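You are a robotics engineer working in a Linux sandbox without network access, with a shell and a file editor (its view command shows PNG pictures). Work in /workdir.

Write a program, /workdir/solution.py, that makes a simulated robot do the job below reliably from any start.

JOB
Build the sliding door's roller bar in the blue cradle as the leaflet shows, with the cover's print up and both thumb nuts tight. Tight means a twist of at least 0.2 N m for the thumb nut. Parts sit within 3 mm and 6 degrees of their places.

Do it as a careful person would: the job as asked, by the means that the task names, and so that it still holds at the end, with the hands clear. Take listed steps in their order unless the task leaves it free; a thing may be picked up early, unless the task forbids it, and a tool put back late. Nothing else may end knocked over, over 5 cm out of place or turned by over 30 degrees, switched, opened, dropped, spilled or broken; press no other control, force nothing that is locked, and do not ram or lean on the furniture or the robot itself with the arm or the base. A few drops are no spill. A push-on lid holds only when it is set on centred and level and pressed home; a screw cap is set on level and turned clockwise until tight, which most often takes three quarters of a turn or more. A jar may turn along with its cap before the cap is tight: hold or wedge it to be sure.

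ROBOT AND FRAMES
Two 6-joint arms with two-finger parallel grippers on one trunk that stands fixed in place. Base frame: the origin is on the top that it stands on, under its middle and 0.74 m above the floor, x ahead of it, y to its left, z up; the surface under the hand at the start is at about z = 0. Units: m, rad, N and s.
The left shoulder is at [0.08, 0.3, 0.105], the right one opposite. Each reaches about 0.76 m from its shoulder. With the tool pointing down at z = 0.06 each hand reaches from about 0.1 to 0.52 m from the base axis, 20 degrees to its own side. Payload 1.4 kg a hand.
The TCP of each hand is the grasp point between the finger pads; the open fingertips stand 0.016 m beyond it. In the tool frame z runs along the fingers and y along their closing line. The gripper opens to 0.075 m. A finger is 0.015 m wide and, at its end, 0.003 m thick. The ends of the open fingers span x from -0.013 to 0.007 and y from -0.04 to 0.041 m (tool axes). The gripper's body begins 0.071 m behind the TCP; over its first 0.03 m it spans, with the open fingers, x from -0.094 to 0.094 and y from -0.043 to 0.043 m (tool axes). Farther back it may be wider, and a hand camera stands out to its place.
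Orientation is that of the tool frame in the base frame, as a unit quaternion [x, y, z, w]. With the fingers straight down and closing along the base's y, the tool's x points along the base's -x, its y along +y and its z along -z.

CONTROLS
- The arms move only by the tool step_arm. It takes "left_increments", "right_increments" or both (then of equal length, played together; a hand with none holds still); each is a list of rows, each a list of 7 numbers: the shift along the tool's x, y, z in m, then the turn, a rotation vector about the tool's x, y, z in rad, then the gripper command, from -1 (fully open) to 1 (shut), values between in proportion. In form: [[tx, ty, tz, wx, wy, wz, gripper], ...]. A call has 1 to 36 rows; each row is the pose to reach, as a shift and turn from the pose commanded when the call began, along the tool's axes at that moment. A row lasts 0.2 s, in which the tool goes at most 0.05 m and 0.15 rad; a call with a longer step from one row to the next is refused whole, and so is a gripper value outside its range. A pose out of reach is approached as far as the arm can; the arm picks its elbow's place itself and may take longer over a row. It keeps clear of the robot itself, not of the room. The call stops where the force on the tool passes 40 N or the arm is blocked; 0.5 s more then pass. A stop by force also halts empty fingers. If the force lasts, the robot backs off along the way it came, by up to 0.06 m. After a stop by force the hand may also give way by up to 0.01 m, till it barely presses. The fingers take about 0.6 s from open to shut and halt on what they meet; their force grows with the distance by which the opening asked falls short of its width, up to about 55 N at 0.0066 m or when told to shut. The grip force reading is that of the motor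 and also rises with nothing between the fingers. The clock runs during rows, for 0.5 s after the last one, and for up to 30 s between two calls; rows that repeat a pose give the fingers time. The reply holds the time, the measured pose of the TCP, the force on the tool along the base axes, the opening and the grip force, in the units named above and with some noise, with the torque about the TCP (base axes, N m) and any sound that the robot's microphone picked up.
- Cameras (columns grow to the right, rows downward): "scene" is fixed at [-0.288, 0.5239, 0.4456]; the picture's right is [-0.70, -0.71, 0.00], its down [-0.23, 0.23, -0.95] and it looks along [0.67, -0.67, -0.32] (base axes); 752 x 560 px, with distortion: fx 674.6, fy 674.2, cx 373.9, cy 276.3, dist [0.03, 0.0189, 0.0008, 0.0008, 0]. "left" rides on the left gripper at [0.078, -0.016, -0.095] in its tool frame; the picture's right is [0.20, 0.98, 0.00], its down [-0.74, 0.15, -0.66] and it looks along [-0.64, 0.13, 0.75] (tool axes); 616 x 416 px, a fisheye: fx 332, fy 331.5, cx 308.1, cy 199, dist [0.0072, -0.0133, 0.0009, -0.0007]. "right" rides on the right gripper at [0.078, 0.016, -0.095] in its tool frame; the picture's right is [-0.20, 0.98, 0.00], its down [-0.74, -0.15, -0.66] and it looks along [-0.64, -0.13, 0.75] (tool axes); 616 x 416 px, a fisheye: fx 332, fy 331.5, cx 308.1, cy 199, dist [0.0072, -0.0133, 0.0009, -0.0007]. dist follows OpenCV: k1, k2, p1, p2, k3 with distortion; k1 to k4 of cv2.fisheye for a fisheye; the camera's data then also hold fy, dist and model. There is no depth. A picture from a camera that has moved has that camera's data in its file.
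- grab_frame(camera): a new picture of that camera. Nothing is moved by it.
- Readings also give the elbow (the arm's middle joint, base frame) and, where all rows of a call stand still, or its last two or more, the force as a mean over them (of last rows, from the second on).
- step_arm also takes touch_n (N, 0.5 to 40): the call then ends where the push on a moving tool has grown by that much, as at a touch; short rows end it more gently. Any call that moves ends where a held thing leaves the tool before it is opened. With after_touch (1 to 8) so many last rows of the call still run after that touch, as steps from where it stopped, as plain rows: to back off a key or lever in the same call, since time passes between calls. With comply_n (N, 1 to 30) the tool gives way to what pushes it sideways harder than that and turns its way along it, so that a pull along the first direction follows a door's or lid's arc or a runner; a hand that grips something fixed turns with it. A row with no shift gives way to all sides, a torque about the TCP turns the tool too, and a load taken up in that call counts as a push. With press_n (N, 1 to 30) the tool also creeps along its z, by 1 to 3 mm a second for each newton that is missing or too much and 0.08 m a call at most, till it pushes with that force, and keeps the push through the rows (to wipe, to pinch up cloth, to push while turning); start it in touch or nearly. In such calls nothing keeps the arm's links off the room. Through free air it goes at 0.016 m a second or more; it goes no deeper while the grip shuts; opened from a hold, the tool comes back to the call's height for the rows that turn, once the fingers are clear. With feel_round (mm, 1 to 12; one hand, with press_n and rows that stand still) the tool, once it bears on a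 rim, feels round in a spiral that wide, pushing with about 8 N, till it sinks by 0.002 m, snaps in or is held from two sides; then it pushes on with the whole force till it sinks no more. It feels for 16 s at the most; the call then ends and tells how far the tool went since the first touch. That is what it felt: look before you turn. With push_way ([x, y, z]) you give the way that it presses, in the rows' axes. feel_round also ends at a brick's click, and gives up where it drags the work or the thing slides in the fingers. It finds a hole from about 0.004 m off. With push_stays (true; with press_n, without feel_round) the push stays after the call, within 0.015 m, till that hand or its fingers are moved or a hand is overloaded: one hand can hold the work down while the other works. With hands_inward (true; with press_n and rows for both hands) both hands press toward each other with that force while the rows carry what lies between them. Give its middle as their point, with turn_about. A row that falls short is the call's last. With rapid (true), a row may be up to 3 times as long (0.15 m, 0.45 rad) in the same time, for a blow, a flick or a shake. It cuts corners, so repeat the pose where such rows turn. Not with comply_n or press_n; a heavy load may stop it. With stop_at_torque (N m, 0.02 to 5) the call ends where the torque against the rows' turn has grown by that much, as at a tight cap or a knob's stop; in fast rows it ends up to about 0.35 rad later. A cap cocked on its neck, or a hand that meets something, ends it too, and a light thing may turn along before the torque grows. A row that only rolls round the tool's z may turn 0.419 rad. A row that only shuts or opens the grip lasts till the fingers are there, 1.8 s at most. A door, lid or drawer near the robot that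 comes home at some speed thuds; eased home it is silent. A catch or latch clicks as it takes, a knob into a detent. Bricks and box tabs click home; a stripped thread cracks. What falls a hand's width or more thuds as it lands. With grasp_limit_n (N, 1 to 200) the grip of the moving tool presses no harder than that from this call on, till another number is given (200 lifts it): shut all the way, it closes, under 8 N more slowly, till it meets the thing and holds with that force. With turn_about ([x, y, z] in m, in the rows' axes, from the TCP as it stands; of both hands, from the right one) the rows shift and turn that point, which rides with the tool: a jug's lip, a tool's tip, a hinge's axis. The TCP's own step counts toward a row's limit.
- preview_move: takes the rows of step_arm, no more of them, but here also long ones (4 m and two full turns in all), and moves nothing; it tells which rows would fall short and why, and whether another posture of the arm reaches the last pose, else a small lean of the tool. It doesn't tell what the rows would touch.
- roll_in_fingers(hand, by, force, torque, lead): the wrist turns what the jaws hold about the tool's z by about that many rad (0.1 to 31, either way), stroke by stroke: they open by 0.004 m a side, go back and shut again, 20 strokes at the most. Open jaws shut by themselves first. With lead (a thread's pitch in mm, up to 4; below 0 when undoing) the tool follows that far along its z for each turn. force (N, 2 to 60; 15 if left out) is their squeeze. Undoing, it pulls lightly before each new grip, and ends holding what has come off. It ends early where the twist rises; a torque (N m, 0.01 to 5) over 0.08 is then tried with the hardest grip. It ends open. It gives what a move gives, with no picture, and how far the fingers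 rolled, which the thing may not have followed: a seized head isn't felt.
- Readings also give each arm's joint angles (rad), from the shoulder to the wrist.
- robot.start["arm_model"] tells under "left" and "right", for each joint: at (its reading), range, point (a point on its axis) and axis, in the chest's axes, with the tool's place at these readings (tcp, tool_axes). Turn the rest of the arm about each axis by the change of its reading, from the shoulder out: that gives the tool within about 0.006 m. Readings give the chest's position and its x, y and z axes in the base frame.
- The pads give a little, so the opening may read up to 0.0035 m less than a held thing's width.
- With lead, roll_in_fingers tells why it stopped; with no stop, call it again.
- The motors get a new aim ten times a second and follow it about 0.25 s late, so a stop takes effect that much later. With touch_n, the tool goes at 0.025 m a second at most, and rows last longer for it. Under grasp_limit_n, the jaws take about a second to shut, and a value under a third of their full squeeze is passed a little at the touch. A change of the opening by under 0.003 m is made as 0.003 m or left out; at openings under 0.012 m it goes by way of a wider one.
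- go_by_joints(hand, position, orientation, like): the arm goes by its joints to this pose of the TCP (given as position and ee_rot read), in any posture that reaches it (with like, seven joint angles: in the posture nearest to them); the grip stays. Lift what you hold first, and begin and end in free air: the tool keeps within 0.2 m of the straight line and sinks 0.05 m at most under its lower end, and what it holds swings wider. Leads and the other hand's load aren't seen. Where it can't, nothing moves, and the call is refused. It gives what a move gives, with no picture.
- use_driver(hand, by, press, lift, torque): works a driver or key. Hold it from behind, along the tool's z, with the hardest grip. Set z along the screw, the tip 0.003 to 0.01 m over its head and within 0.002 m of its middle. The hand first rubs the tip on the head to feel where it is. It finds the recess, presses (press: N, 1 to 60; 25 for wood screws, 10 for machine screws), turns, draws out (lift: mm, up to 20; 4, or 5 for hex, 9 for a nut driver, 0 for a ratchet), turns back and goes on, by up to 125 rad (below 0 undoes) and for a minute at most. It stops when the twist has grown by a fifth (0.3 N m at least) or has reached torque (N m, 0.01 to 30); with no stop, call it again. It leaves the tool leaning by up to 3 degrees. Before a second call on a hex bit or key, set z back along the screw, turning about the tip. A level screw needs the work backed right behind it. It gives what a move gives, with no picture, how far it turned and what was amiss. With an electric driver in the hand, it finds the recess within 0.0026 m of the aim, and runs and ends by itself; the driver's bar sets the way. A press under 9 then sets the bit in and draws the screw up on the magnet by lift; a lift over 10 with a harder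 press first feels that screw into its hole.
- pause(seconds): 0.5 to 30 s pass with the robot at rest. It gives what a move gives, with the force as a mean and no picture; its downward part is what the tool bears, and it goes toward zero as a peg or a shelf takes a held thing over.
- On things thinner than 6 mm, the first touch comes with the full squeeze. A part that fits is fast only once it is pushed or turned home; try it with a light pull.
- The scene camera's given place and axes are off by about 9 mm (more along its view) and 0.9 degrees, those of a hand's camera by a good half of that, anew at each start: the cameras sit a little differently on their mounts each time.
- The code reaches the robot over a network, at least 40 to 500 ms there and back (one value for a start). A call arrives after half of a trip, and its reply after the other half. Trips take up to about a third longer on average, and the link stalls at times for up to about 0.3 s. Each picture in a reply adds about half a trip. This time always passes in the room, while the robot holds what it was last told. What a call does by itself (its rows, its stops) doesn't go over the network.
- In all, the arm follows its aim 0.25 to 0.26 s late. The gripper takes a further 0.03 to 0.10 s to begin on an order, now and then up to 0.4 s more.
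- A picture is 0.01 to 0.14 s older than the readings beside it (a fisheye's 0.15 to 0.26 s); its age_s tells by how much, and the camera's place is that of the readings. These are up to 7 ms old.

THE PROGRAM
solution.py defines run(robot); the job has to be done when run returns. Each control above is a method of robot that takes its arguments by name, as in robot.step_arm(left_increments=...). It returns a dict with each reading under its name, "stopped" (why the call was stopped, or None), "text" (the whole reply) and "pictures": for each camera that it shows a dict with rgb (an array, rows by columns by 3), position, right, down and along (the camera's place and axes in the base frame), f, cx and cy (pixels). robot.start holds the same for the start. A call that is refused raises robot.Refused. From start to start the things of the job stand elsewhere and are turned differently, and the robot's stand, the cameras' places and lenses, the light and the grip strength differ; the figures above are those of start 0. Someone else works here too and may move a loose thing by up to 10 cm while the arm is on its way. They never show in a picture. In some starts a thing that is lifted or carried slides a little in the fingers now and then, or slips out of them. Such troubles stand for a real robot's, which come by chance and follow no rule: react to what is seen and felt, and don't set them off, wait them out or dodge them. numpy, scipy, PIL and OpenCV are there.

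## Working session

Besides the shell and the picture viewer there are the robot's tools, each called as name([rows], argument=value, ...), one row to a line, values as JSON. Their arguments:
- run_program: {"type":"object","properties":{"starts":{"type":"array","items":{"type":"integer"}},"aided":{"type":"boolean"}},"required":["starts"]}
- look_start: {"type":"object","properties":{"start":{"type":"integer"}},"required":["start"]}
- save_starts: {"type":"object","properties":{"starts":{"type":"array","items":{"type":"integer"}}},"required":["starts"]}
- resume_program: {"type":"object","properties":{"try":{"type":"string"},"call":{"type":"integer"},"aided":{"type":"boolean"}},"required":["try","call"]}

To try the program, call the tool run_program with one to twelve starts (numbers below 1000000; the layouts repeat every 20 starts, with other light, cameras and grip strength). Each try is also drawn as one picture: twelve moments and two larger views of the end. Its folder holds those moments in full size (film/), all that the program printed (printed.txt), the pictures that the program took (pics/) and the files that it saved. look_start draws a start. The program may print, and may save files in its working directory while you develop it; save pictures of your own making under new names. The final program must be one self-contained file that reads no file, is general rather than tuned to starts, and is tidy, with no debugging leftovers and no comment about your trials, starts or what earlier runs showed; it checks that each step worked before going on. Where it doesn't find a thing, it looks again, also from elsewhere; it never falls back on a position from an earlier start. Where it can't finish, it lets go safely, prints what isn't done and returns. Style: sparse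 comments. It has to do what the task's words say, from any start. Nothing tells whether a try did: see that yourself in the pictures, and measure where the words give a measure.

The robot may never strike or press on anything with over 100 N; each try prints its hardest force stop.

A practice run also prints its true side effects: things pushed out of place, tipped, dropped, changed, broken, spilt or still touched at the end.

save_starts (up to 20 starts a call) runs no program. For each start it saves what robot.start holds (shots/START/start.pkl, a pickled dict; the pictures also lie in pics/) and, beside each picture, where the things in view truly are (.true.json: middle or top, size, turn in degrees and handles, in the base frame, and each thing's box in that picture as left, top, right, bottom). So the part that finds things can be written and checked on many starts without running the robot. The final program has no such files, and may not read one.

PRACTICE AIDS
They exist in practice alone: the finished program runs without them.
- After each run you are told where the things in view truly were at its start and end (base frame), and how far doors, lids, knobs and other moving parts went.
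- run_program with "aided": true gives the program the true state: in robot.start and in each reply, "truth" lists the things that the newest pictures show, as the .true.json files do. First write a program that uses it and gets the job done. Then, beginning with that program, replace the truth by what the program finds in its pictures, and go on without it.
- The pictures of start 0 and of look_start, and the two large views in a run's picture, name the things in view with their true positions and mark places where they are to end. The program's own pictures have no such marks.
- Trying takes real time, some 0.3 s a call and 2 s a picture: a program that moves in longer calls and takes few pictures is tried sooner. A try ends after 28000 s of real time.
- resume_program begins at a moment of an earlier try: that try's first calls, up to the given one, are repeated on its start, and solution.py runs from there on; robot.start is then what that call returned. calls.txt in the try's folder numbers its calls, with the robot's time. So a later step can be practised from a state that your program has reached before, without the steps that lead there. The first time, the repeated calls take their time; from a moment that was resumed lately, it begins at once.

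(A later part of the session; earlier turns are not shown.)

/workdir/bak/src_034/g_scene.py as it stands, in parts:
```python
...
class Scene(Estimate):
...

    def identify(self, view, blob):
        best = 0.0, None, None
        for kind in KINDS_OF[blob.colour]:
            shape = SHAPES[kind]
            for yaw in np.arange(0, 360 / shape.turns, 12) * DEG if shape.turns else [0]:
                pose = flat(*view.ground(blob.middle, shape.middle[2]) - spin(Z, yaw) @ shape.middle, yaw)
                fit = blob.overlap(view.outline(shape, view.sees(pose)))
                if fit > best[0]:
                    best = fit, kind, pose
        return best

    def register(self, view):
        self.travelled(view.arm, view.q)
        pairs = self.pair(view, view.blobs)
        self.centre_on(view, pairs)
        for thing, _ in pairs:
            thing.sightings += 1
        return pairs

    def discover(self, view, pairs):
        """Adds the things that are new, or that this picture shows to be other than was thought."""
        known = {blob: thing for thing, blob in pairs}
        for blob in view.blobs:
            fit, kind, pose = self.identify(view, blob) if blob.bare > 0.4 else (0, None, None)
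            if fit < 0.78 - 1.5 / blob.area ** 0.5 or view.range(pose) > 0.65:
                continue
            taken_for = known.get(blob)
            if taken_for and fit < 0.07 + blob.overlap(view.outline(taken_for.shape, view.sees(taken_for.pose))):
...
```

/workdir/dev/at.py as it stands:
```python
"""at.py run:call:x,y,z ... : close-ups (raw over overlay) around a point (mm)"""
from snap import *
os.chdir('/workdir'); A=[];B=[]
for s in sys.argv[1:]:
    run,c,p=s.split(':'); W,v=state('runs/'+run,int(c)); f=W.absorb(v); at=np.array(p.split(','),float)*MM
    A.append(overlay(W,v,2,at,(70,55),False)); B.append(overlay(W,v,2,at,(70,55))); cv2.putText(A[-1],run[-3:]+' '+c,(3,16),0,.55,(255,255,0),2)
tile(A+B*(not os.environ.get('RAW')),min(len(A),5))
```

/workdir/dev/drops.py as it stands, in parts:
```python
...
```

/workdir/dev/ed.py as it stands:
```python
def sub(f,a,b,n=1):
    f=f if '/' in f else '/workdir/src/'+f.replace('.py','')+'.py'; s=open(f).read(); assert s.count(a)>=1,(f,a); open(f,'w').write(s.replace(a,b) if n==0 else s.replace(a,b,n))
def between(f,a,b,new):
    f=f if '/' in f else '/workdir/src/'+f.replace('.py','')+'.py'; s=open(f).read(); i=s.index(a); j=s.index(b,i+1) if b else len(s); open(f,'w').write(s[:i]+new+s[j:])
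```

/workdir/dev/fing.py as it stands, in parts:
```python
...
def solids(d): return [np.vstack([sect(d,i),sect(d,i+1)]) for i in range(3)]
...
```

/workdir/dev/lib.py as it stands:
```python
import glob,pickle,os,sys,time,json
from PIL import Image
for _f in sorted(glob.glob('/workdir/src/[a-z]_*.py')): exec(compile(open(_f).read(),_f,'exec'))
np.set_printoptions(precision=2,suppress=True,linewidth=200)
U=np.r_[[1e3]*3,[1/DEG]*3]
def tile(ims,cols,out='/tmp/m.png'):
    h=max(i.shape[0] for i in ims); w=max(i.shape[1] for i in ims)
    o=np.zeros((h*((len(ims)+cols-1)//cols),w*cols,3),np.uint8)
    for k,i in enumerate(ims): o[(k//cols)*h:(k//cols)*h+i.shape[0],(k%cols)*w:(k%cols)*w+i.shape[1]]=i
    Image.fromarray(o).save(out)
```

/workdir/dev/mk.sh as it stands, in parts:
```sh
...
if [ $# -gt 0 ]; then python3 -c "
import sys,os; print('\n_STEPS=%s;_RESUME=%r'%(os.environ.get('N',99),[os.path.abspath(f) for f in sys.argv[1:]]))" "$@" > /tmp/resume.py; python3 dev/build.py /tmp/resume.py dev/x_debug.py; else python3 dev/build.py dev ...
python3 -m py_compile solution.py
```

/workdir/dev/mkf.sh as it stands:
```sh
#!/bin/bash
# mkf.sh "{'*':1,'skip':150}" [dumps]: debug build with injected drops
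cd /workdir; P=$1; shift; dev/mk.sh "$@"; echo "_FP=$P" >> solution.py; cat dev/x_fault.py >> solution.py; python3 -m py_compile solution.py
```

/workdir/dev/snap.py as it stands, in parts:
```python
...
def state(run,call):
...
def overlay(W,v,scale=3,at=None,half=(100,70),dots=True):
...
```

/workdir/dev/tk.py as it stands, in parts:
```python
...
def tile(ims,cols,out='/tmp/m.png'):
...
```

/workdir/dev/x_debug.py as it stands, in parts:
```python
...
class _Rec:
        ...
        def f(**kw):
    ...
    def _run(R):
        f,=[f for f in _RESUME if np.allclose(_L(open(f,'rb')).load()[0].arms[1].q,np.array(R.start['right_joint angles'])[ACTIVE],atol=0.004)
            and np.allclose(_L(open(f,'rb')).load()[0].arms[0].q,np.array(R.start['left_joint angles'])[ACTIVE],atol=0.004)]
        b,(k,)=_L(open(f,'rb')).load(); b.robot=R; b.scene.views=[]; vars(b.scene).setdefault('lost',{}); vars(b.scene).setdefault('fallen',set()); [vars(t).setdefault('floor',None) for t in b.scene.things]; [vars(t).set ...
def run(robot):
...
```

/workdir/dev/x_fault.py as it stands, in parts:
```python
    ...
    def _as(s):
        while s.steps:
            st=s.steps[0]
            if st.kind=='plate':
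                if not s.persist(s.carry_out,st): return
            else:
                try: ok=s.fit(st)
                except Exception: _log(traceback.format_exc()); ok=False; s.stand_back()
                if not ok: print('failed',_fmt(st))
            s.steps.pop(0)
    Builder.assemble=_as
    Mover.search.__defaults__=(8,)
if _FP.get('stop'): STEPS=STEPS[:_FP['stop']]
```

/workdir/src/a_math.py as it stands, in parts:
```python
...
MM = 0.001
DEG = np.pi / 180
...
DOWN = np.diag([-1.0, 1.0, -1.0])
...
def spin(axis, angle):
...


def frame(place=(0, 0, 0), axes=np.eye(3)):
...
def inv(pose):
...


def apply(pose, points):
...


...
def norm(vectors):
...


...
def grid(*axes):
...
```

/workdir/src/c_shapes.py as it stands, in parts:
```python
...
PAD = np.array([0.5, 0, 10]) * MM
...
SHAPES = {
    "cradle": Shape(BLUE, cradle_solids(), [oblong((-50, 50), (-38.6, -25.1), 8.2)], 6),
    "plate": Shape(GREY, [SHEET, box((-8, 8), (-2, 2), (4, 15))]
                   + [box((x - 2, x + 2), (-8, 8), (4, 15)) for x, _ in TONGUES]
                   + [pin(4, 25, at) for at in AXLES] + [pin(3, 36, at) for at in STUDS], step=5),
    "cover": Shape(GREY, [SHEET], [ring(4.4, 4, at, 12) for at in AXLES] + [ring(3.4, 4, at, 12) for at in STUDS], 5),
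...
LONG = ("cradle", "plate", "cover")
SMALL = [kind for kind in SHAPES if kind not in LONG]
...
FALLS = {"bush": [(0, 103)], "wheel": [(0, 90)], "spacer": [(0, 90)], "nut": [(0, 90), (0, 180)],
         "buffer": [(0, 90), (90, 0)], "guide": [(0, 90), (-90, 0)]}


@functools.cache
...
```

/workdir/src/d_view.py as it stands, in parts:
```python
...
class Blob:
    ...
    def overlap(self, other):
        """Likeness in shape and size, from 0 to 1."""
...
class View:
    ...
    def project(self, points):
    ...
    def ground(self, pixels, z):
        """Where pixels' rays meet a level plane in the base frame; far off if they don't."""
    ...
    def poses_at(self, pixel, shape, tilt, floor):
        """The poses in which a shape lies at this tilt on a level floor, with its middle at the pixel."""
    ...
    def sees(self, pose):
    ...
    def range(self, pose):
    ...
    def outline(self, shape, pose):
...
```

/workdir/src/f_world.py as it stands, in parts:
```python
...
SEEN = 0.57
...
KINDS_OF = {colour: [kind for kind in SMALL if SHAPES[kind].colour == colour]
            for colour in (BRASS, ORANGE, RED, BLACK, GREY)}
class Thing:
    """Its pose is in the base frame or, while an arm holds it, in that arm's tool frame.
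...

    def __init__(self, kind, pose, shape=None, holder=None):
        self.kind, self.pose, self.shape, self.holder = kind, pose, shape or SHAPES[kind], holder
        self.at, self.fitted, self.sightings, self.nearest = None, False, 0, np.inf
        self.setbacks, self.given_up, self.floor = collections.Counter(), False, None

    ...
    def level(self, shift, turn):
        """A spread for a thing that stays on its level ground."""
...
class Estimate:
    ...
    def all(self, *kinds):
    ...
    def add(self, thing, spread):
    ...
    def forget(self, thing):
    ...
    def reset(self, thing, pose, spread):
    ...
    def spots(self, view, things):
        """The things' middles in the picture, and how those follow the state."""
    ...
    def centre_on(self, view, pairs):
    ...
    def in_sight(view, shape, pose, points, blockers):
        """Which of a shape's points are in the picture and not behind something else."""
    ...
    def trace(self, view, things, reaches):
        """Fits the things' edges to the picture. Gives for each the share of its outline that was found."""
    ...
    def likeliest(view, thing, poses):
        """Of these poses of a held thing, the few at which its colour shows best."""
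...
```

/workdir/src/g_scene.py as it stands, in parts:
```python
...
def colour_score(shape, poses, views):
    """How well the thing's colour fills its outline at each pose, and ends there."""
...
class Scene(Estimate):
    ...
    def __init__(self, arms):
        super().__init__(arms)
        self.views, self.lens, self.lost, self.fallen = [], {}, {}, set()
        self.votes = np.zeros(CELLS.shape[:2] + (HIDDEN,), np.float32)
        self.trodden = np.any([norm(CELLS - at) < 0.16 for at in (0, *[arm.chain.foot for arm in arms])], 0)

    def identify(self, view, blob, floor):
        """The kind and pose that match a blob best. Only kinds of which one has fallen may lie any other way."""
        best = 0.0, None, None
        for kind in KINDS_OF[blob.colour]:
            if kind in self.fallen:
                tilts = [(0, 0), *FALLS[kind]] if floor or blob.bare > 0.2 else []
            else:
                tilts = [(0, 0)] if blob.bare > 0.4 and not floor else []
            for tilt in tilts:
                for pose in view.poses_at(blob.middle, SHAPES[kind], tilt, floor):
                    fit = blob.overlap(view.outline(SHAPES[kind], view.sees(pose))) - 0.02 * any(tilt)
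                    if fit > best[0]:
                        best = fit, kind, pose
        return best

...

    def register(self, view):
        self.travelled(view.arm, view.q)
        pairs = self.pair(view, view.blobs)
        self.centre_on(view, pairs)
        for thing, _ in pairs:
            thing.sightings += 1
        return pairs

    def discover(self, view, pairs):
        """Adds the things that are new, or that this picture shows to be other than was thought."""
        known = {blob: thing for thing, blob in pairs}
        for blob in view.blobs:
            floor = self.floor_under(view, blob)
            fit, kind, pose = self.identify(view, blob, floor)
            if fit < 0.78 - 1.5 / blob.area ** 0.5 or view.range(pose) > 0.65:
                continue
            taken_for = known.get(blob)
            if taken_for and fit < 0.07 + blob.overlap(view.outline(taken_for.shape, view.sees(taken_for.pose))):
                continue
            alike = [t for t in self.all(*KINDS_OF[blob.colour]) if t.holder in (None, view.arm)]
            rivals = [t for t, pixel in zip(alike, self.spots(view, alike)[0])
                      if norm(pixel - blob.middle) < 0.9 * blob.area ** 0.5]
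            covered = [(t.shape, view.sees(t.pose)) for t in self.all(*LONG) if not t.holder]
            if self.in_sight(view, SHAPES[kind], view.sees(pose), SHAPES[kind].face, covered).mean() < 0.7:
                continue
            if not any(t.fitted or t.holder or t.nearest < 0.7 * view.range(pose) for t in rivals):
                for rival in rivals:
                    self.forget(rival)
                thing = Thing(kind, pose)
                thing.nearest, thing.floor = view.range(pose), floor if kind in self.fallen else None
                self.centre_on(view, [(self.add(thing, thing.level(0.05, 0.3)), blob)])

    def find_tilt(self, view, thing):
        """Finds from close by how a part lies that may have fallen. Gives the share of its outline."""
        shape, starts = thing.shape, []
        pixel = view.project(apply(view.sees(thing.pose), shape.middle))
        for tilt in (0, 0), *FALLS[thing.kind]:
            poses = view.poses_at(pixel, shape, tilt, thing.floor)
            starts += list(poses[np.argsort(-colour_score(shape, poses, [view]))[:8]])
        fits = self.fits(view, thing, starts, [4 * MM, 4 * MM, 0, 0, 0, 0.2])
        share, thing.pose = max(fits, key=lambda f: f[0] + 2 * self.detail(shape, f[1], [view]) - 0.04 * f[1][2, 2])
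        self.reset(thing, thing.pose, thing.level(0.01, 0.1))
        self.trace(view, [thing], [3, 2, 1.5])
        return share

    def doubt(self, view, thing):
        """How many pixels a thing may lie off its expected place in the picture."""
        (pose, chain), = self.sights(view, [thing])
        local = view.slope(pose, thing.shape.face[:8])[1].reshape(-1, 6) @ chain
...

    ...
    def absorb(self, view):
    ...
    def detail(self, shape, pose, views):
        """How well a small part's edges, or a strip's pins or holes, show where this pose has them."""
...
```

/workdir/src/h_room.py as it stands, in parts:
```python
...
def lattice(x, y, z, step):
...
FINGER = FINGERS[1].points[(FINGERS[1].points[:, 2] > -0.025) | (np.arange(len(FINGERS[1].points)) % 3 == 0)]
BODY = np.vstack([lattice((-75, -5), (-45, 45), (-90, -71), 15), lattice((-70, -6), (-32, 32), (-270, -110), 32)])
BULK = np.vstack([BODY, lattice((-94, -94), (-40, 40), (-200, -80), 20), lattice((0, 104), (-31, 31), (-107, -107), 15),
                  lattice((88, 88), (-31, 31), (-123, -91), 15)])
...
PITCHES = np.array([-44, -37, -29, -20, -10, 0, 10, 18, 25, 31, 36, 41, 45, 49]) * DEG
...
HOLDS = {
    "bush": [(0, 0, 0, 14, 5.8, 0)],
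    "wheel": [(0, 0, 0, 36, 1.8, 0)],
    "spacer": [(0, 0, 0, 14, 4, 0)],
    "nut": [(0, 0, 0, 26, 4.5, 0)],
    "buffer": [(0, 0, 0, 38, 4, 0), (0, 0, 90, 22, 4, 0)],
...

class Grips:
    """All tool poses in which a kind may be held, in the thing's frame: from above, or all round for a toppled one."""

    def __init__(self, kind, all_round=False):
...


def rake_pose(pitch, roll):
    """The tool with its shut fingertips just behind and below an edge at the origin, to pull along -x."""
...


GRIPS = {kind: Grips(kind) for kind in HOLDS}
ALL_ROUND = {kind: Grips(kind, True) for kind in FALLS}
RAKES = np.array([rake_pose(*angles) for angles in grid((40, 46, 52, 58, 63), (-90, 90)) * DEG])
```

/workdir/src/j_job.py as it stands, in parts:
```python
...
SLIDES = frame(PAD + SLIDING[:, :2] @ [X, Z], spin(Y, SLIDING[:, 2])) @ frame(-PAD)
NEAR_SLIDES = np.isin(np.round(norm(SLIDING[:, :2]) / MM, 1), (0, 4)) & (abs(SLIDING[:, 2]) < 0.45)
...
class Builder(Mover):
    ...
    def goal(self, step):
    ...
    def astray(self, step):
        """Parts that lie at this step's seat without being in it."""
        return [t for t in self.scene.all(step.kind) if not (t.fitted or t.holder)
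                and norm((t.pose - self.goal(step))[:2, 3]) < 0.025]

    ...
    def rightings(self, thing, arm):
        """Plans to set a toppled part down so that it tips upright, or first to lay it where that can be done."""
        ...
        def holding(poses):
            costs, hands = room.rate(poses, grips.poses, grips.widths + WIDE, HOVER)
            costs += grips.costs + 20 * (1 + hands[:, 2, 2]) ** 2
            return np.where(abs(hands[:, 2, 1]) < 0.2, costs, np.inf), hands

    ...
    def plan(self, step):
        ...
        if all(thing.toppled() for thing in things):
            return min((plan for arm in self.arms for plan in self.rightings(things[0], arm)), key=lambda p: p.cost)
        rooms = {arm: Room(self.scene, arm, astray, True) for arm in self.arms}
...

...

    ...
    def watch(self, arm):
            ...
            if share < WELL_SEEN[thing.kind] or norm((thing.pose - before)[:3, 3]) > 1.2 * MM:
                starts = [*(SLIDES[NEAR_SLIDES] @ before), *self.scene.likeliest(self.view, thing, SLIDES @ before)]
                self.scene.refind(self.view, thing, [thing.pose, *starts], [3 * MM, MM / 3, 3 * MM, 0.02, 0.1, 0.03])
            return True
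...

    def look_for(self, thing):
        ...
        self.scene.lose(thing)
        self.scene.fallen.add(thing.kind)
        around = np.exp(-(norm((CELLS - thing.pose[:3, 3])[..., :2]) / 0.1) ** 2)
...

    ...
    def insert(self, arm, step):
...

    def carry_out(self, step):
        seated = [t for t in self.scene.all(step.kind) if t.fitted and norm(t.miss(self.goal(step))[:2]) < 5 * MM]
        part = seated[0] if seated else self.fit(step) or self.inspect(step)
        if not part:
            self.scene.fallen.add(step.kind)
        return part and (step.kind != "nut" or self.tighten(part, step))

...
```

```bash
cd /workdir; python3 - <<'EOF'
import sys; sys.path.insert(0,'dev')
from ed import *
between('h_room','class Grips:','def rake_pose','''Grips = collections.namedtuple("Grips", "poses widths pitches costs")


def grips_from_above(kind):
    """The tool poses, in the thing's frame, in which an upright part may be held."""
    shape = SHAPES[kind]
    for x, y, turn, width, tips, cost in HOLDS[kind]:
        for yaw, pitch in grid((turn * DEG, (turn + 180) * DEG)[:1 + (shape.turns == 1)], PITCHES):
            axes = spin(Z, yaw) @ spin(Y, -pitch) @ DOWN
            place = np.array([x, y, 0]) * MM - axes @ PAD
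            place[2] = tips * MM - (FINGER @ axes[2]).min()
            body = apply(frame(place, axes), BULK)
            above = (abs(body - shape.middle)[:, :2] < shape.size[:2] / 2).all(1)
            if (body[above, 2] > shape.size[2] - 5 * MM).all():
                yield frame(place, axes), width * MM, pitch, cost


def grips_all_round(kind):
    """The same for a toppled part, with the closing line along any of its axes."""
    shape, centre = SHAPES[kind], Z * (HOLDS[kind][0][4] + 4) * MM
    lines = [*spin(X, np.array([90, -90]) * DEG), *spin(Z, np.arange(0, 360 / (shape.turns or 4), 90) * DEG)]
    for line, pitch in itertools.product(lines, np.arange(0, 360, 5) * DEG):
        pose = frame(centre, line @ spin(Y, pitch)) @ frame(-PAD - 2 * MM * Z)
        least, most = (pinched(shape, inv(pose), grow) for grow in (-MM, 2 * MM))
        if np.ptp(most) < np.ptp(least) + 2 * MM:
            yield pose @ frame(Y * most.mean()), np.ptp(most), pitch, 0


def pinched(shape, pose, grow=0.0):
    """Where along the closing line the fingers meet a shape that has this pose in the tool frame."""
    points = apply(pose, shape.points)
    reached = points[(points[:, ::2] @ FINGER_SIDES[:, :2].T + FINGER_SIDES[:, 2]).max(1) < grow, 1]
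    return np.array([reached.min(initial=0), reached.max(initial=0)])


''')
sub('h_room','}\n\n\nGrips =','}\nGrips =')
sub('h_room','''GRIPS = {kind: Grips(kind) for kind in HOLDS}
ALL_ROUND = {kind: Grips(kind, True) for kind in FALLS}''','''GRIPS = {kind: Grips(*map(np.array, zip(*grips_from_above(kind)))) for kind in HOLDS}
ALL_ROUND = {kind: Grips(*map(np.array, zip(*grips_all_round(kind)))) for kind in SMALL}''')
sub('h_room','BODY = np.vstack([lattice((-75','FINGER_SIDES = ConvexHull(FINGER[:, ::2]).equations\nBODY = np.vstack([lattice((-75')
sub('j_job','''            costs += grips.costs + 20 * (1 + hands[:, 2, 2]) ** 2
            return np.where(abs(hands[:, 2, 1]) < 0.2, costs, np.inf), hands''','''            return np.where(abs(hands[:, 2, 1]) < 0.25, costs + 20 * (1 + hands[:, 2, 2]) ** 2, np.inf), hands''')
EOF
cd dev; cat > /tmp/t.py <<'EOF'
import sys; sys.path.insert(0,'/workdir/dev')
from lib import *
for k,g in ALL_ROUND.items(): print(k,len(g.poses),collections.Counter((g.widths*1e3).round().astype(int).tolist()))
EOF
time OMP_NUM_THREADS=1 python3 /tmp/t.py;  OMP_NUM_THREADS=1 timeout 550 python3 t60.py runs/040_start214/dump_203_fit.pkl 0 2
```

```text
bush 189 Counter({15: 144, 21: 34, 14: 11})
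wheel 216 Counter({12: 144, 36: 72})
spacer 216 Counter({15: 144, 14: 72})
nut 216 Counter({14: 144, 26: 72})
buffer 288 Counter({15: 144, 38: 72, 22: 72})
guide 432 Counter({15: 144, 44: 144, 32: 144})
bush (0, 103) [221. -69.] d0.28 r c63 w15 p10>10 tilt103 | r c63 w15 p10>10 tilt103 | r c63 w15 p10>10 tilt103 | r c63 w15 p10>10 tilt103 | r c63 w15 p10>10 tilt103 11.9s
bush (0, 103) [157. 100.] d0.22 l c63 w15 p5>5 tilt103 | l c63 w15 p10>10 tilt103 | l c63 w15 p10>10 tilt103 | l c63 w15 p10>10 tilt103 | l c63 w15 p10>10 tilt103 12.0s
wheel (0, 90) [ 77. -81.] d0.22 r c6 w12 p10>10 tilt90 | r c3 w36 p-35>37 tilt18 7.8s
wheel (0, 90) [  70. -127.] d0.17 r c3 w36 p-35>37 tilt18 4.0s
spacer (0, 90) [ 246. -182.] d0.22 r c3 w14 p35>-37 tilt162 4.0s
spacer (0, 90) [255. 181.] d0.23 l c3 w14 p-35>37 tilt18 4.0s
nut (0, 90) [ 232. -150.] d0.23 r c6 w14 p10>10 tilt90 | r c3 w26 p-35>37 tilt18 6.9s
nut (0, 90) [218. 151.] d0.22 l c4 w26 p-25>47 tilt18 3.5s
nut (0, 180) [225. -75.] d0.28 r c12 w26 p45>-45 tilt90 | r c3 w26 p-25>47 tilt18 7.2s
nut (0, 180) [ 225. -300.] d0.17 r c11 w26 p-45>45 tilt90 | r c3 w26 p-30>42 tilt18 5.7s
buffer (0, 90) [257. 227.] d0.21 l c6 w15 p5>5 tilt90 | l c3 w38 p35>-37 tilt162 21.6s
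buffer (0, 90) [ 251. -157.] d0.24 r c3 w38 p35>-37 tilt162 10.8s
buffer (90, 0) [  81. -154.] d0.15 r c6 w15 p-5>5 tilt90 | r c3 w22 p-35>73 tilt162 20.9s
buffer (90, 0) [244. -55.] d0.31 l c3 w22 p35>-37 tilt18 11.6s
guide (0, 90) [ 84. -82.] d0.22 r c3 w44 p-35>37 tilt162 14.7s
guide (0, 90) [235. 157.] d0.23 r c3 w44 p35>-37 tilt18 15.0s
guide (-90, 0) [119.  21.] d0.28 l c3 w32 p-35>37 tilt18 15.3s
guide (-90, 0) [253. -57.] d0.31 l c3 w32 p35>-37 tilt18 15.5s
real	0m0.693s
user	0m0.658s
sys	0m0.032s
```

```bash
cd /workdir; python3 - <<'EOF'
import sys; sys.path.insert(0,'dev')
from ed import *
sub('h_room','''    shape, centre = SHAPES[kind], Z * (HOLDS[kind][0][4] + 4) * MM
''','''    shape = SHAPES[kind]
    centre = Z * (11.5 * MM if kind == "bush" else shape.middle[2])
''')
# falls
sub('g_scene',"[], {}, {}, set()","[], {}, {}, []")
between('g_scene','    def identify(','    def register(','''    def identify(self, view, blob):
        """The thing that matches a blob best, and how well. Only near a fall may it be toppled, or on the work."""
        best = 0.0, None
        for kind in KINDS_OF[blob.colour]:
            if any(t.kind == kind and norm(view.ground(blob.middle, 0) - t.pose[:3, 3]) < 0.35 for t in self.fallen):
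                floor = self.floor_under(view, blob)
                tilts = [(0, 0), *FALLS[kind], *LEANS] if floor or blob.bare > 0.2 else []
            else:
                floor, tilts = None, [(0, 0)] if blob.bare > 0.4 else []
            for tilt in tilts:
                for pose in view.poses_at(blob.middle, SHAPES[kind], tilt, floor or 0):
                    fit = blob.overlap(view.outline(SHAPES[kind], view.sees(pose))) - 0.02 * any(tilt)
                    if fit > best[0]:
                        best = fit, Thing(kind, pose, floor=floor)
        return best

    def floor_under(self, view, blob):
        """The height of the table, the cradle, the plate or the cover, whichever a part at this blob lies on."""
        floors = [0.0]
        for strip in [t for t in self.all(*LONG) if not t.holder]:
            corner = strip.shape.solids[0][-1]
            floor = strip.pose[2, 3] + corner[2]
            if (abs(apply(inv(strip.pose), view.ground(blob.middle, floor + 7 * MM))) < corner)[:2].all():
                floors.append(floor)
        return max(floors)

''')
between('g_scene','    def discover(','    def doubt(','''    def discover(self, view, pairs):
        """Adds the things that are new, or that this picture shows to be other than was thought."""
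        known = {blob: thing for thing, blob in pairs}
        for blob in view.blobs:
            fit, thing = self.identify(view, blob)
            if fit < 0.78 - 1.5 / blob.area ** 0.5 or view.range(thing.pose) > 0.65:
                continue
            taken_for, thing.nearest = known.get(blob), view.range(thing.pose)
            if taken_for and fit < 0.07 + blob.overlap(view.outline(taken_for.shape, view.sees(taken_for.pose))):
                continue
            alike = [t for t in self.all(*KINDS_OF[blob.colour]) if t.holder in (None, view.arm)]
            rivals = [t for t, pixel in zip(alike, self.spots(view, alike)[0])
                      if norm(pixel - blob.middle) < 0.9 * blob.area ** 0.5]
            covered = [(t.shape, view.sees(t.pose)) for t in self.all(*LONG) if not t.holder]
            if self.in_sight(view, thing.shape, view.sees(thing.pose), thing.shape.face, covered).mean() < 0.7:
                continue
            if not any(t.fitted or t.holder or t.nearest < 0.7 * thing.nearest for t in rivals):
                for rival in rivals:
                    self.forget(rival)
                self.centre_on(view, [(self.add(thing, thing.level(0.05, 0.3)), blob)])

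    def find_tilt(self, view, thing):
        """Finds from close by how a part lies that may have fallen: at rest on its floor, or else leaning."""
        shape = thing.shape
        pixel = view.project(apply(view.sees(thing.pose), shape.middle))
        for tilts, lean, least in ([(0, 0), *FALLS[thing.kind]], 0, 0.72), (LEANS, 0.2, 0.78), ((), 0, SEEN):
            starts = [thing.pose]
            for tilt in tilts:
                poses = view.poses_at(pixel, shape, tilt, thing.floor + 0.04 * lean)
                starts += list(poses[np.argsort(-colour_score(shape, poses, [view]))[:8]])
            fits = self.fits(view, thing, starts, [4 * MM, 4 * MM, 0.04 * lean, lean, lean, 0.2])
            share, pose = max(fits, key=lambda f: f[0] + 2 * self.detail(shape, f[1], [view]) - 0.04 * f[1][2, 2])
            if share >= least:
                self.reset(thing, pose, [0.01, 0.01, 0.02 * lean, lean / 4, lean / 4, 0.1])
                self.trace(view, [thing], [3, 2, 1.5])
                break
        return share

''')
sub('c_shapes','''         "buffer": [(0, 90), (90, 0)], "guide": [(0, 90), (-90, 0)]}
''','''         "buffer": [(0, 90), (90, 0)], "guide": [(0, 90), (-90, 0)]}
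LEANS = [(0, 20), (0, 55), (35, 0), (-35, 0)]
''')
sub('f_world','''shape=None, holder=None):''','''shape=None, holder=None, floor=None):''')
sub('f_world','''collections.Counter(), False, None''','''collections.Counter(), False, floor''')
sub('j_job','self.scene.fallen.add(thing.kind)','self.scene.fallen.append(thing)')
sub('j_job','''    def carry_out(self, step):
''','''    def carry_out(self, step):
        self.scene.fallen = [thing for thing in self.scene.fallen if thing.kind == step.kind]
''')
sub('j_job','self.scene.fallen.add(step.kind)','self.scene.fallen.append(Thing(step.kind, self.goal(step)))')
sub('dev/snap.py',"setdefault('fallen',set())","__setitem__('fallen',[t for t in vars(r[0].scene).get('fallen',[]) if not isinstance(t,str)])")
sub('dev/x_debug.py',"vars(b.scene).setdefault('fallen',set())","b.scene.fallen=[t for t in vars(b.scene).get('fallen',[]) if not isinstance(t,str)]")
sub('dev/x_fault.py',"                try: ok=s.fit(st)","                s.scene.fallen=[t for t in s.scene.fallen if t.kind==st.kind]\n                try: ok=s.fit(st)")
EOF
cat > dev/t64.py <<'EOF'
"""t64 run:call:kind:x,y,z : discover + find_tilt on a picture"""
from snap import *
os.chdir('/workdir'); B=[]
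for s in sys.argv[1:]:
    run,c,kind,p=s.split(':'); W,v=state('runs/'+run,int(c)); at=np.array(p.split(','),float)*MM; W.fallen=[Thing(kind,frame(at))]
    W.absorb(v); T=[t for t in W.all(kind) if not t.holder and not t.fitted and norm(t.pose[:3,3]-at)<.04]
    if T: t=T[0]; a=np.arccos(t.pose[2,2]*.99999)/DEG; sh=W.find_tilt(v,t) if t.floor is not None else -1; print(s,'from t%.0f'%a,'share %.2f'%sh,(t.pose[:3,3]*1e3).round(),'t%.0f'%(np.arccos(t.pose[2,2]*.99999)/DEG))
    else: print(s,'none')
    B.append(overlay(W,v,2,at,(70,55)))
tile(B,min(len(B),5))
EOF
cd dev; OMP_NUM_THREADS=1 python3 t64.py 041_start225:143:bush:326,-86,39 041_start225:346:wheel:315,35,46 041_start225:348:wheel:315,35,46 041_start225:520:wheel:315,35,46  041_start220:423:spacer:300,-194,16 041_start220:425:spacer:300,-194,16 041_start220:427:spacer:300,-194,16 041_start220:429:spacer:300,-194,16 041_start220:658:nut:412,-557,7 041_start222:441:spacer:214,54,7;  OMP_NUM_THREADS=1 python3 /tmp/t.py | head -1
```

```text
041_start225:143:bush:326,-86,39 from t35 share 1.00 [322. -88.  43.] t21
041_start225:346:wheel:315,35,46 from t90 share 0.93 [315.  47.  40.] t43
041_start225:348:wheel:315,35,46 from t90 share 1.00 [313.  46.  41.] t44
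041_start225:520:wheel:315,35,46 from t0 share 0.96 [309.  35.  29.] t5
041_start220:423:spacer:300,-194,16 none
041_start220:425:spacer:300,-194,16 from t20 share 0.94 [ 292. -191.    8.] t0
041_start220:427:spacer:300,-194,16 none
041_start220:429:spacer:300,-194,16 none
041_start220:658:nut:412,-557,7 from t20 share 0.97 [ 414. -564.    0.] t0
041_start222:441:spacer:214,54,7 from t35 share 1.00 [220.  63.   7.] t90
bush 205 Counter({15: 144, 14: 31, 21: 30})
```

View /tmp/m.png

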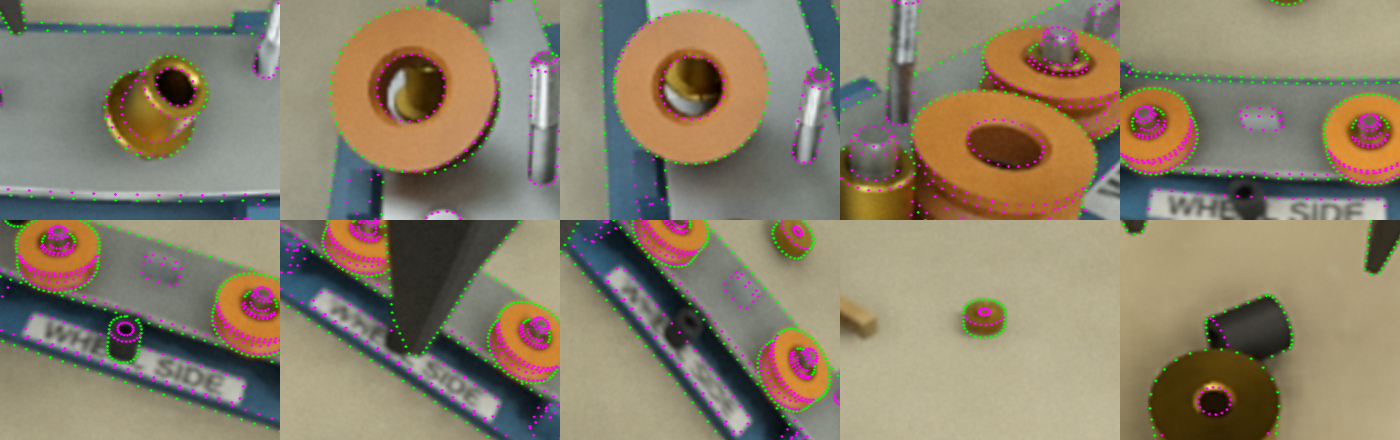

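```bash
cd /workdir; python3 - <<'EOF'
import sys; sys.path.insert(0,'dev')
from ed import *
sub('g_scene','''thing.level(0.05, 0.3)), blob)])
''','''thing.level(0.05, 0.3)), blob)])
                if thing.floor is not None and self.find_tilt(view, thing) < SEEN:
                    self.forget(thing)
''')
sub('g_scene','Finds from close by how a part lies that may have fallen: at rest on its floor, or else leaning.','Finds how a part lies that may have fallen: flat on its floor, or else leaning. Gives its share.')
sub('j_job','''        """Parts that lie at this step's seat without being in it."""
        return [t for t in self.scene.all(step.kind) if not (t.fitted or t.holder)
                and norm((t.pose - self.goal(step))[:2, 3]) < 0.025]''','''        """Parts that have fallen on the work, or lie at this step's seat without being in it."""
        return [t for t in self.scene.all(step.kind) if not (t.fitted or t.holder)
                and (t.floor or norm((t.pose - self.goal(step))[:2, 3]) < 0.025)]''')
sub('j_job','''                starts = [*(SLIDES[NEAR_SLIDES] @ before), *self.scene.likeliest(self.view, thing, SLIDES @ before)]
''','''                slid = [before] + [p for p in SLIDES @ before if np.ptp(pinched(thing.shape, p, MM)) > arm.width - MM]
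                starts = [*(SLIDES[NEAR_SLIDES] @ before), *self.scene.likeliest(self.view, thing, np.array(slid))]
''')
sub('j_job','''            return min((plan for arm in self.arms for plan in self.rightings(things[0], arm)), key=lambda p: p.cost)''','''            thing = min(things, key=lambda t: t.nearest)
            return min((plan for arm in self.arms for plan in self.rightings(thing, arm)), key=lambda p: p.cost)''')
EOF
cat dev/slides.py | head -20; cd dev;  OMP_NUM_THREADS=1 timeout 550 python3 t60.py runs/040_start214/dump_203_fit.pkl 1 4 | head -6; OMP_NUM_THREADS=1 python3 t64.py 041_start225:140:bush:326,-86,39 041_start225:341:wheel:315,35,46 041_start220:366:spacer:332,-125,36 041_start220:205:bush:270,-58,8 041_start222:436:spacer:214,54,7 041_start228:421:wheel:127,-365,18 041_start222:455:spacer:606,-497,7  041_start222:473:spacer:695,-462,7 041_start225:339:bush:339,-106,39
```

```text
"""real slides: true tilt of a held thing vs hand pitch change; logs 'slipped'/'refound'"""
import sys,pickle,re,numpy as np
from drops import NAME
for run in sys.argv[1:]:
    try: L=pickle.load(open(run+'/log.pkl','rb'))
    except Exception: continue
    out=[]; seen=False; g=0
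    for l in open(run+'/log.txt'):
        m=re.search(r'\] fit (\w+)@',l)
        if m: kind=m[1]
        if '] grasp' in l: seen=False; k=0; g+=1
        m=re.search(r'look \w -> .* #(\d+) jump.* slid \[([^]]*)\]',l)
        if m:
            c=int(m[1]); k+=1; s=np.array(m[2].split(),float)
            T=[t for t in L[c][2].get('truth') or [] if NAME.get(t['name'])==kind]; t=max(T,key=lambda t:t['tilt'])['tilt'] if T else -1
            if (t>4 or np.abs(s[:3]).max()>1.5) and not seen: out.append('%s#%d/%d t%d %s'%(kind,c,k,t,s[[0,2,4]].round().astype(int).tolist())); seen=True
        m=re.search(r'slipped \[([^]]*)\]',l)
        if m and seen!=2: out.append(('' if seen else '%s#%d t%d'%(kind,c,t))+'>%s'%np.array(m[1].split(),float)[[0,2,4]].round().astype(int).tolist()); seen=2
    if out: print(run[5:],g,' '.join(out).replace(', ',',')[:330])
bush (0, 103) [207. 173.] d0.19 l c7 w21 p8>8 tilt103 | l c4 w14 p-43>39 tilt21 5.5s
bush (0, 103) [276. 207.] d0.23 r c7 w15 p15>15 tilt103 | r c4 w14 p-38>44 tilt21 5.6s
bush (0, 103) [93. 98.] d0.20 l c4 w14 p-43>39 tilt21 2.8s
bush (0, 103) [273. 207.] d0.23 r c7 w15 p15>15 tilt103 | r c4 w14 p-38>44 tilt21 5.6s
wheel (0, 90) [174.  19.] d0.30 r c3 w36 p35>-37 tilt162 4.0s
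wheel (0, 90) [196. -21.] d0.31 l c3 w36 p35>-37 tilt162 4.0s
041_start225:140:bush:326,-86,39 none
041_start225:341:wheel:315,35,46 from t42 share 0.99 [313.  48.  42.] t42
041_start220:366:spacer:332,-125,36 from t0 share 1.00 [ 332. -122.   28.] t0
041_start220:205:bush:270,-58,8 from t103 share 0.79 [265. -53.  11.] t103
041_start222:436:spacer:214,54,7 from t90 share 0.94 [211.  49.   7.] t90
041_start228:421:wheel:127,-365,18 from t90 share 1.00 [ 125. -365.   18.] t90
041_start222:455:spacer:606,-497,7 from t90 share 0.94 [ 605. -493.    7.] t90
041_start222:473:spacer:695,-462,7 none
041_start225:339:bush:339,-106,39 from t0 share 0.79 [ 335. -114.   28.] t0
```

View /tmp/m.png

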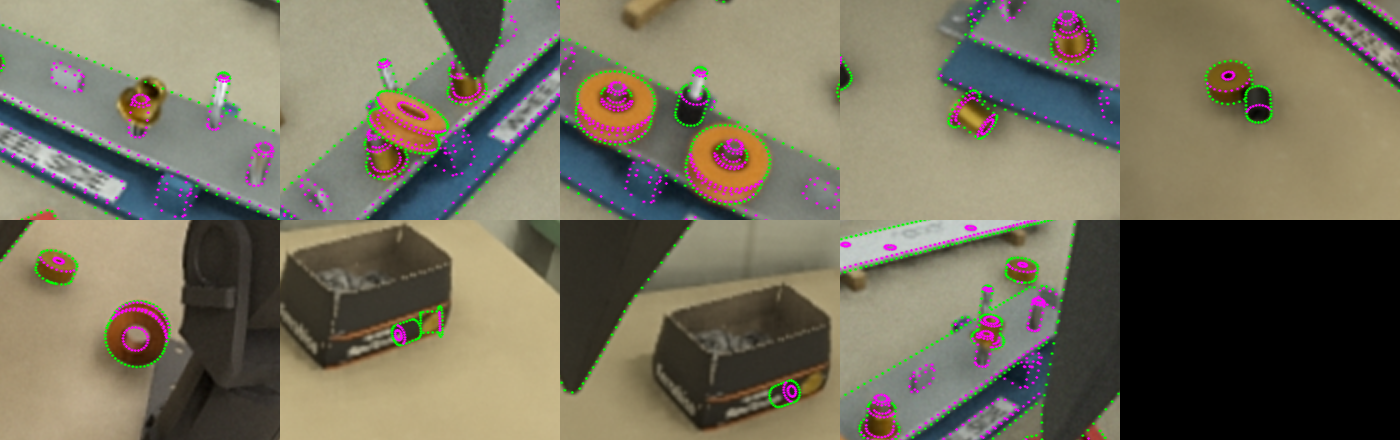

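```bash
cd /workdir; sed -i 's/Mover.search.__defaults__=(8,)/Mover.search.__defaults__=(16,)/; s/try: ok=s.fit(st)$/try: ok=s.fit(st) or s.inspect(st)/' dev/x_fault.py; dev/mkf.sh "{'*':1,'plate':0,'cover':0,'skip':350}"; cp -r src bak/src_042
```

```text
(no output)
```

run_program(starts=[223,226,231,234,236,239], aided=true)

```text
start 223: the program ran to its end; ended at 2450 s after 911 calls; force stops 0; side effects: none; picture: runs/042_start223/film.png
truly, at the start (base frame, m): axle plate middle [0.397, 0.214, 0.029], turned 74.0 degrees; flanged bush middle [0.355, 0.093, 0.008], turned -144.0 degrees; grooved wheel middle [0.318, -0.53, 0.006], turned -26.0 degrees; flanged bush middle [0.245, 0.169, 0.008], turned -80.0 degrees; flanged bush middle [0.5, 0.144, 0.008], turned -68.0 degrees; grooved wheel middle [0.415, -0.556, 0.006], turned -61.0 degrees; flanged bush middle [0.394, -0.186, 0.008], turned 110.0 degrees; grooved wheel middle [0.129, -0.439, 0.006], turned -45.0 degrees; end buffer middle [0.249, -0.183, 0.008], turned -58.0 degrees; spacer sleeve middle [0.178, 0.222, 0.008], turned 156.0 degrees; end buffer middle [0.528, -0.139, 0.008], turned -172.0 degrees; track guide middle [0.094, -0.149, 0.008], turned -154.0 degrees; cover plate middle [0.494, -0.38, 0.016], turned -91.0 degrees; thumb nut middle [0.436, -0.139, 0.007], turned 41.0 degrees; thumb nut middle [0.286, -0.436, 0.007], turned 34.0 degrees; plate rest middle [0.494, -0.38, 0.007], turned -91.0 degrees
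truly, at the end (base frame, m): axle plate middle [0.33, -0.15, 0.042], turned -90.0 degrees; grooved wheel middle [0.32, -0.254, 0.036], turned 55.0 degrees; grooved wheel middle [0.232, -0.058, 0.006], turned -95.0 degrees; grooved wheel middle [0.32, -0.105, 0.036], turned -14.0 degrees; flanged bush middle [0.336, -0.044, 0.036], turned -112.0 degrees; grooved wheel middle [0.32, -0.195, 0.036], turned 60.0 degrees; spacer sleeve middle [0.342, -0.075, 0.036], turned -62.0 degrees; end buffer middle [0.329, -0.008, 0.036], turned -90.0 degrees; spacer sleeve middle [0.342, -0.225, 0.036], turned 6.0 degrees; end buffer middle [0.33, -0.291, 0.036], turned 90.0 degrees; track guide middle [0.32, -0.15, 0.036], turned -90.0 degrees; cover plate middle [0.33, -0.149, 0.046], turned -90.0 degrees; thumb nut middle [0.342, -0.225, 0.061], turned 54.0 degrees; thumb nut middle [0.342, -0.075, 0.061], turned 93.0 degrees; plate rest middle [0.495, -0.38, 0.007], turned -91.0 degrees; leaflet middle [0.669, -0.15, 0.133], turned -90.0 degrees
failed bush@[-105  -10]
failed wheel@[-105  -10]
The roller bar is built and both nuts are tight.
calls 911 pics 237 sim 2449 cpu 185

start 226: the program ran to its end; ended at 2260 s after 917 calls; force stops 0; side effects: rl wheel0 on the floor; picture: runs/042_start226/film.png
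truly, at the start (base frame, m): axle plate middle [0.212, 0.131, 0.031], turned 178.0 degrees; flanged bush middle [0.523, -0.148, 0.008], turned 28.0 degrees; grooved wheel middle [0.202, -0.541, 0.006], turned 135.0 degrees; flanged bush middle [0.613, 0.004, 0.008], turned -64.0 degrees; grooved wheel middle [0.139, -0.401, 0.006], turned 80.0 degrees; flanged bush middle [0.249, -0.022, 0.008], turned 75.0 degrees; grooved wheel middle [0.352, -0.523, 0.006], turned 6.0 degrees; flanged bush middle [0.506, 0.147, 0.008], turned 31.0 degrees; grooved wheel middle [0.18, -0.331, 0.006], turned -157.0 degrees; spacer sleeve middle [0.483, 0.095, 0.008], turned -100.0 degrees; end buffer middle [0.446, -0.229, 0.008], turned -104.0 degrees; spacer sleeve middle [0.254, -0.116, 0.008], turned -38.0 degrees; track guide middle [0.236, -0.167, 0.008], turned 172.0 degrees; cover plate middle [0.48, -0.42, 0.016], turned -98.0 degrees; thumb nut middle [0.393, -0.367, 0.007], turned -149.0 degrees; thumb nut middle [0.294, -0.468, 0.007], turned -4.0 degrees
truly, at the end (base frame, m): axle plate middle [0.33, -0.25, 0.042], turned -90.0 degrees; flanged bush middle [0.32, -0.145, 0.036], turned 72.0 degrees; grooved wheel middle [0.32, -0.295, 0.034], turned 124.0 degrees; flanged bush middle [0.32, -0.355, 0.036], turned 112.0 degrees; grooved wheel middle [0.32, -0.145, 0.036], turned 65.0 degrees; flanged bush middle [0.268, -0.024, 0.008], turned 122.0 degrees; grooved wheel middle [0.32, -0.205, 0.036], turned -66.0 degrees; spacer sleeve middle [0.342, -0.175, 0.036], turned -145.0 degrees; end buffer middle [0.33, -0.392, 0.036], turned -90.0 degrees; spacer sleeve middle [0.172, -0.05, 0.008], turned -158.0 degrees; end buffer middle [0.33, -0.108, 0.036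], turned -90.0 degrees; track guide middle [0.32, -0.25, 0.036], turned -90.0 degrees; cover plate middle [0.33, -0.25, 0.046], turned -90.0 degrees; thumb nut middle [0.342, -0.175, 0.061], turned -106.0 degrees; thumb nut middle [0.342, -0.325, 0.061], turned 50.0 degrees; plate rest middle [0.48, -0.42, 0.007], turned -98.0 degrees
failed bush@[ 45 -10]
failed wheel@[105 -10]
failed spacer@[75 12]
The roller bar is built and both nuts are tight.
calls 917 pics 356 sim 2259 cpu 490

start 231: the program ran to its end; ended at 2404 s after 865 calls; force stops 0; side effects: none; picture: runs/042_start231/film.png
truly, at the start (base frame, m): axle plate middle [0.468, 0.136, 0.032], turned 66.0 degrees; flanged bush middle [0.258, 0.223, 0.008], turned -104.0 degrees; grooved wheel middle [0.207, -0.206, 0.006], turned 150.0 degrees; flanged bush middle [0.151, -0.055, 0.008], turned 161.0 degrees; flanged bush middle [0.229, -0.076, 0.008], turned 62.0 degrees; grooved wheel middle [0.131, -0.209, 0.006], turned 57.0 degrees; flanged bush middle [0.453, 0.248, 0.008], turned -6.0 degrees; grooved wheel middle [0.21, -0.285, 0.006], turned -67.0 degrees; spacer sleeve middle [0.189, -0.082, 0.008], turned -135.0 degrees; end buffer middle [0.52, -0.045, 0.008], turned -75.0 degrees; spacer sleeve middle [0.238, 0.015, 0.008], turned 84.0 degrees; end buffer middle [0.256, 0.078, 0.008], turned -86.0 degrees; track guide middle [0.24, -0.131, 0.008], turned -37.0 degrees; cover plate middle [0.481, -0.246, 0.016], turned -103.0 degrees; thumb nut middle [0.368, -0.388, 0.007], turned -156.0 degrees; thumb nut middle [0.296, -0.439, 0.007], turned -26.0 degrees
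truly, at the end (base frame, m): 
failed bush@[105 -10]
failed spacer@[-75  12]
The roller bar is built and both nuts are tight.
calls 865 pics 293 sim 2403 cpu 416

start 234: the program ran to its end; ended at 2424 s after 924 calls; force stops 0; side effects: none; picture: runs/042_start234/film.png
truly, at the start (base frame, m): axle plate middle [0.17, -0.033, 0.028], turned 75.0 degrees; flanged bush middle [0.448, 0.399, 0.008], turned 179.0 degrees; grooved wheel middle [0.151, -0.076, 0.006], turned 73.0 degrees; flanged bush middle [0.219, 0.198, 0.008], turned 70.0 degrees; grooved wheel middle [0.373, -0.263, 0.006], turned 119.0 degrees; flanged bush middle [0.213, 0.389, 0.008], turned -159.0 degrees; grooved wheel middle [0.239, -0.402, 0.006], turned -34.0 degrees; spacer sleeve middle [0.447, 0.288, 0.008], turned -79.0 degrees; end buffer middle [0.339, 0.212, 0.008], turned -93.0 degrees; spacer sleeve middle [0.546, 0.169, 0.008], turned 81.0 degrees; end buffer middle [0.23, 0.294, 0.008], turned 159.0 degrees; track guide middle [0.478, -0.001, 0.008], turned -155.0 degrees; cover plate middle [0.46, -0.25, 0.016], turned -90.0 degrees; thumb nut middle [0.297, -0.314, 0.007], turned -157.0 degrees; thumb nut middle [0.361, -0.354, 0.007], turned 136.0 degrees; plate rest middle [0.46, -0.25, 0.007], turned -90.0 degrees
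truly, at the end (base frame, m): 
failed bush@[105 -10]
failed nut@[75 12]
The roller bar is built and both nuts are tight.
calls 924 pics 296 sim 2424 cpu 394

start 236: the program ran to its end; ended at 3194 s after 1186 calls; force stops 0; side effects: none; picture: runs/042_start236/film.png
truly, at the start (base frame, m): axle plate middle [0.39, 0.328, 0.019], turned 165.0 degrees; flanged bush middle [0.288, 0.081, 0.008], turned -142.0 degrees; grooved wheel middle [0.196, -0.209, 0.006], turned -37.0 degrees; flanged bush middle [0.481, -0.101, 0.008], turned 61.0 degrees; grooved wheel middle [0.192, -0.34, 0.006], turned -126.0 degrees; flanged bush middle [0.265, 0.328, 0.008], turned 64.0 degrees; grooved wheel middle [0.327, -0.366, 0.006], turned -9.0 degrees; flanged bush middle [0.348, 0.188, 0.008], turned 117.0 degrees; grooved wheel middle [0.313, -0.492, 0.006], turned -59.0 degrees; spacer sleeve middle [0.184, 0.01, 0.008], turned 76.0 degrees; end buffer middle [0.162, -0.062, 0.008], turned 100.0 degrees; spacer sleeve middle [0.106, 0.14, 0.008], turned 46.0 degrees; end buffer middle [0.585, 0.119, 0.008], turned 110.0 degrees; track guide middle [0.227, -0.46, 0.008], turned 72.0 degrees; cover plate middle [0.464, -0.352, 0.016], turned -90.0 degrees; thumb nut middle [0.396, -0.325, 0.007], turned 14.0 degrees
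truly, at the end (base frame, m): 
failed bush@[ 45 -10]
failed buffer@[142   0]
The roller bar is built and both nuts are tight.
calls 1186 pics 394 sim 3194 cpu 613

start 239: the program ran to its end; ended at 2033 s after 767 calls; force stops 0; side effects: none; picture: runs/042_start239/film.png
truly, at the start (base frame, m): axle plate middle [0.301, 0.104, 0.028], turned -57.0 degrees; flanged bush middle [0.307, -0.172, 0.008], turned -6.0 degrees; grooved wheel middle [0.45, -0.068, 0.006], turned 147.0 degrees; flanged bush middle [0.105, 0.075, 0.008], turned -139.0 degrees; grooved wheel middle [0.57, -0.49, 0.006], turned -25.0 degrees; flanged bush middle [0.195, -0.191, 0.008], turned -31.0 degrees; grooved wheel middle [0.31, -0.353, 0.006], turned 108.0 degrees; flanged bush middle [0.241, -0.318, 0.008], turned 143.0 degrees; grooved wheel middle [0.726, -0.406, 0.006], turned 131.0 degrees; spacer sleeve middle [0.146, -0.09, 0.008], turned -93.0 degrees; end buffer middle [0.185, -0.063, 0.008], turned -18.0 degrees; spacer sleeve middle [0.054, -0.083, 0.008], turned -121.0 degrees; end buffer middle [0.131, 0.133, 0.008], turned 8.0 degrees; track guide middle [0.356, -0.23, 0.008], turned -130.0 degrees; cover plate middle [0.643, -0.205, 0.016], turned -45.0 degrees; thumb nut middle [0.5, -0.153, 0.007], turned 72.0 degrees
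truly, at the end (base frame, m): axle plate middle [0.409, -0.155, 0.042], turned -45.0 degrees; grooved wheel middle [0.328, -0.088, 0.036], turned 149.0 degrees; flanged bush middle [0.37, -0.131, 0.036], turned 165.0 degrees; grooved wheel middle [0.37, -0.131, 0.036], turned 19.0 degrees; flanged bush middle [0.328, -0.088, 0.036], turned -12.0 degrees; grooved wheel middle [0.478, -0.236, 0.034], turned -38.0 degrees; flanged bush middle [0.339, -0.405, 0.008], turned -19.0 degrees; grooved wheel middle [0.434, -0.194, 0.036], turned 150.0 degrees; spacer sleeve middle [0.364, -0.094, 0.036], turned -166.0 degrees; end buffer middle [0.309, -0.055, 0.036], turned -45.0 degrees; spacer sleeve middle [0.471, -0.2, 0.036], turned 137.0 degrees; end buffer middle [0.259, 0.051, 0.011], turned -54.0 degrees; track guide middle [0.403, -0.162, 0.036], turned 135.0 degrees; cover plate middle [0.409, -0.155, 0.046], turned -45.0 degrees; thumb nut middle [0.471, -0.2, 0.061], turned 74.0 degrees; thumb nut middle [0.365, -0.094, 0.061], turned 100.0 degrees
failed bush@[105 -10]
failed buffer@[142   0]
The roller bar is built and both nuts are tight.
calls 767 pics 250 sim 2032 cpu 429
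```

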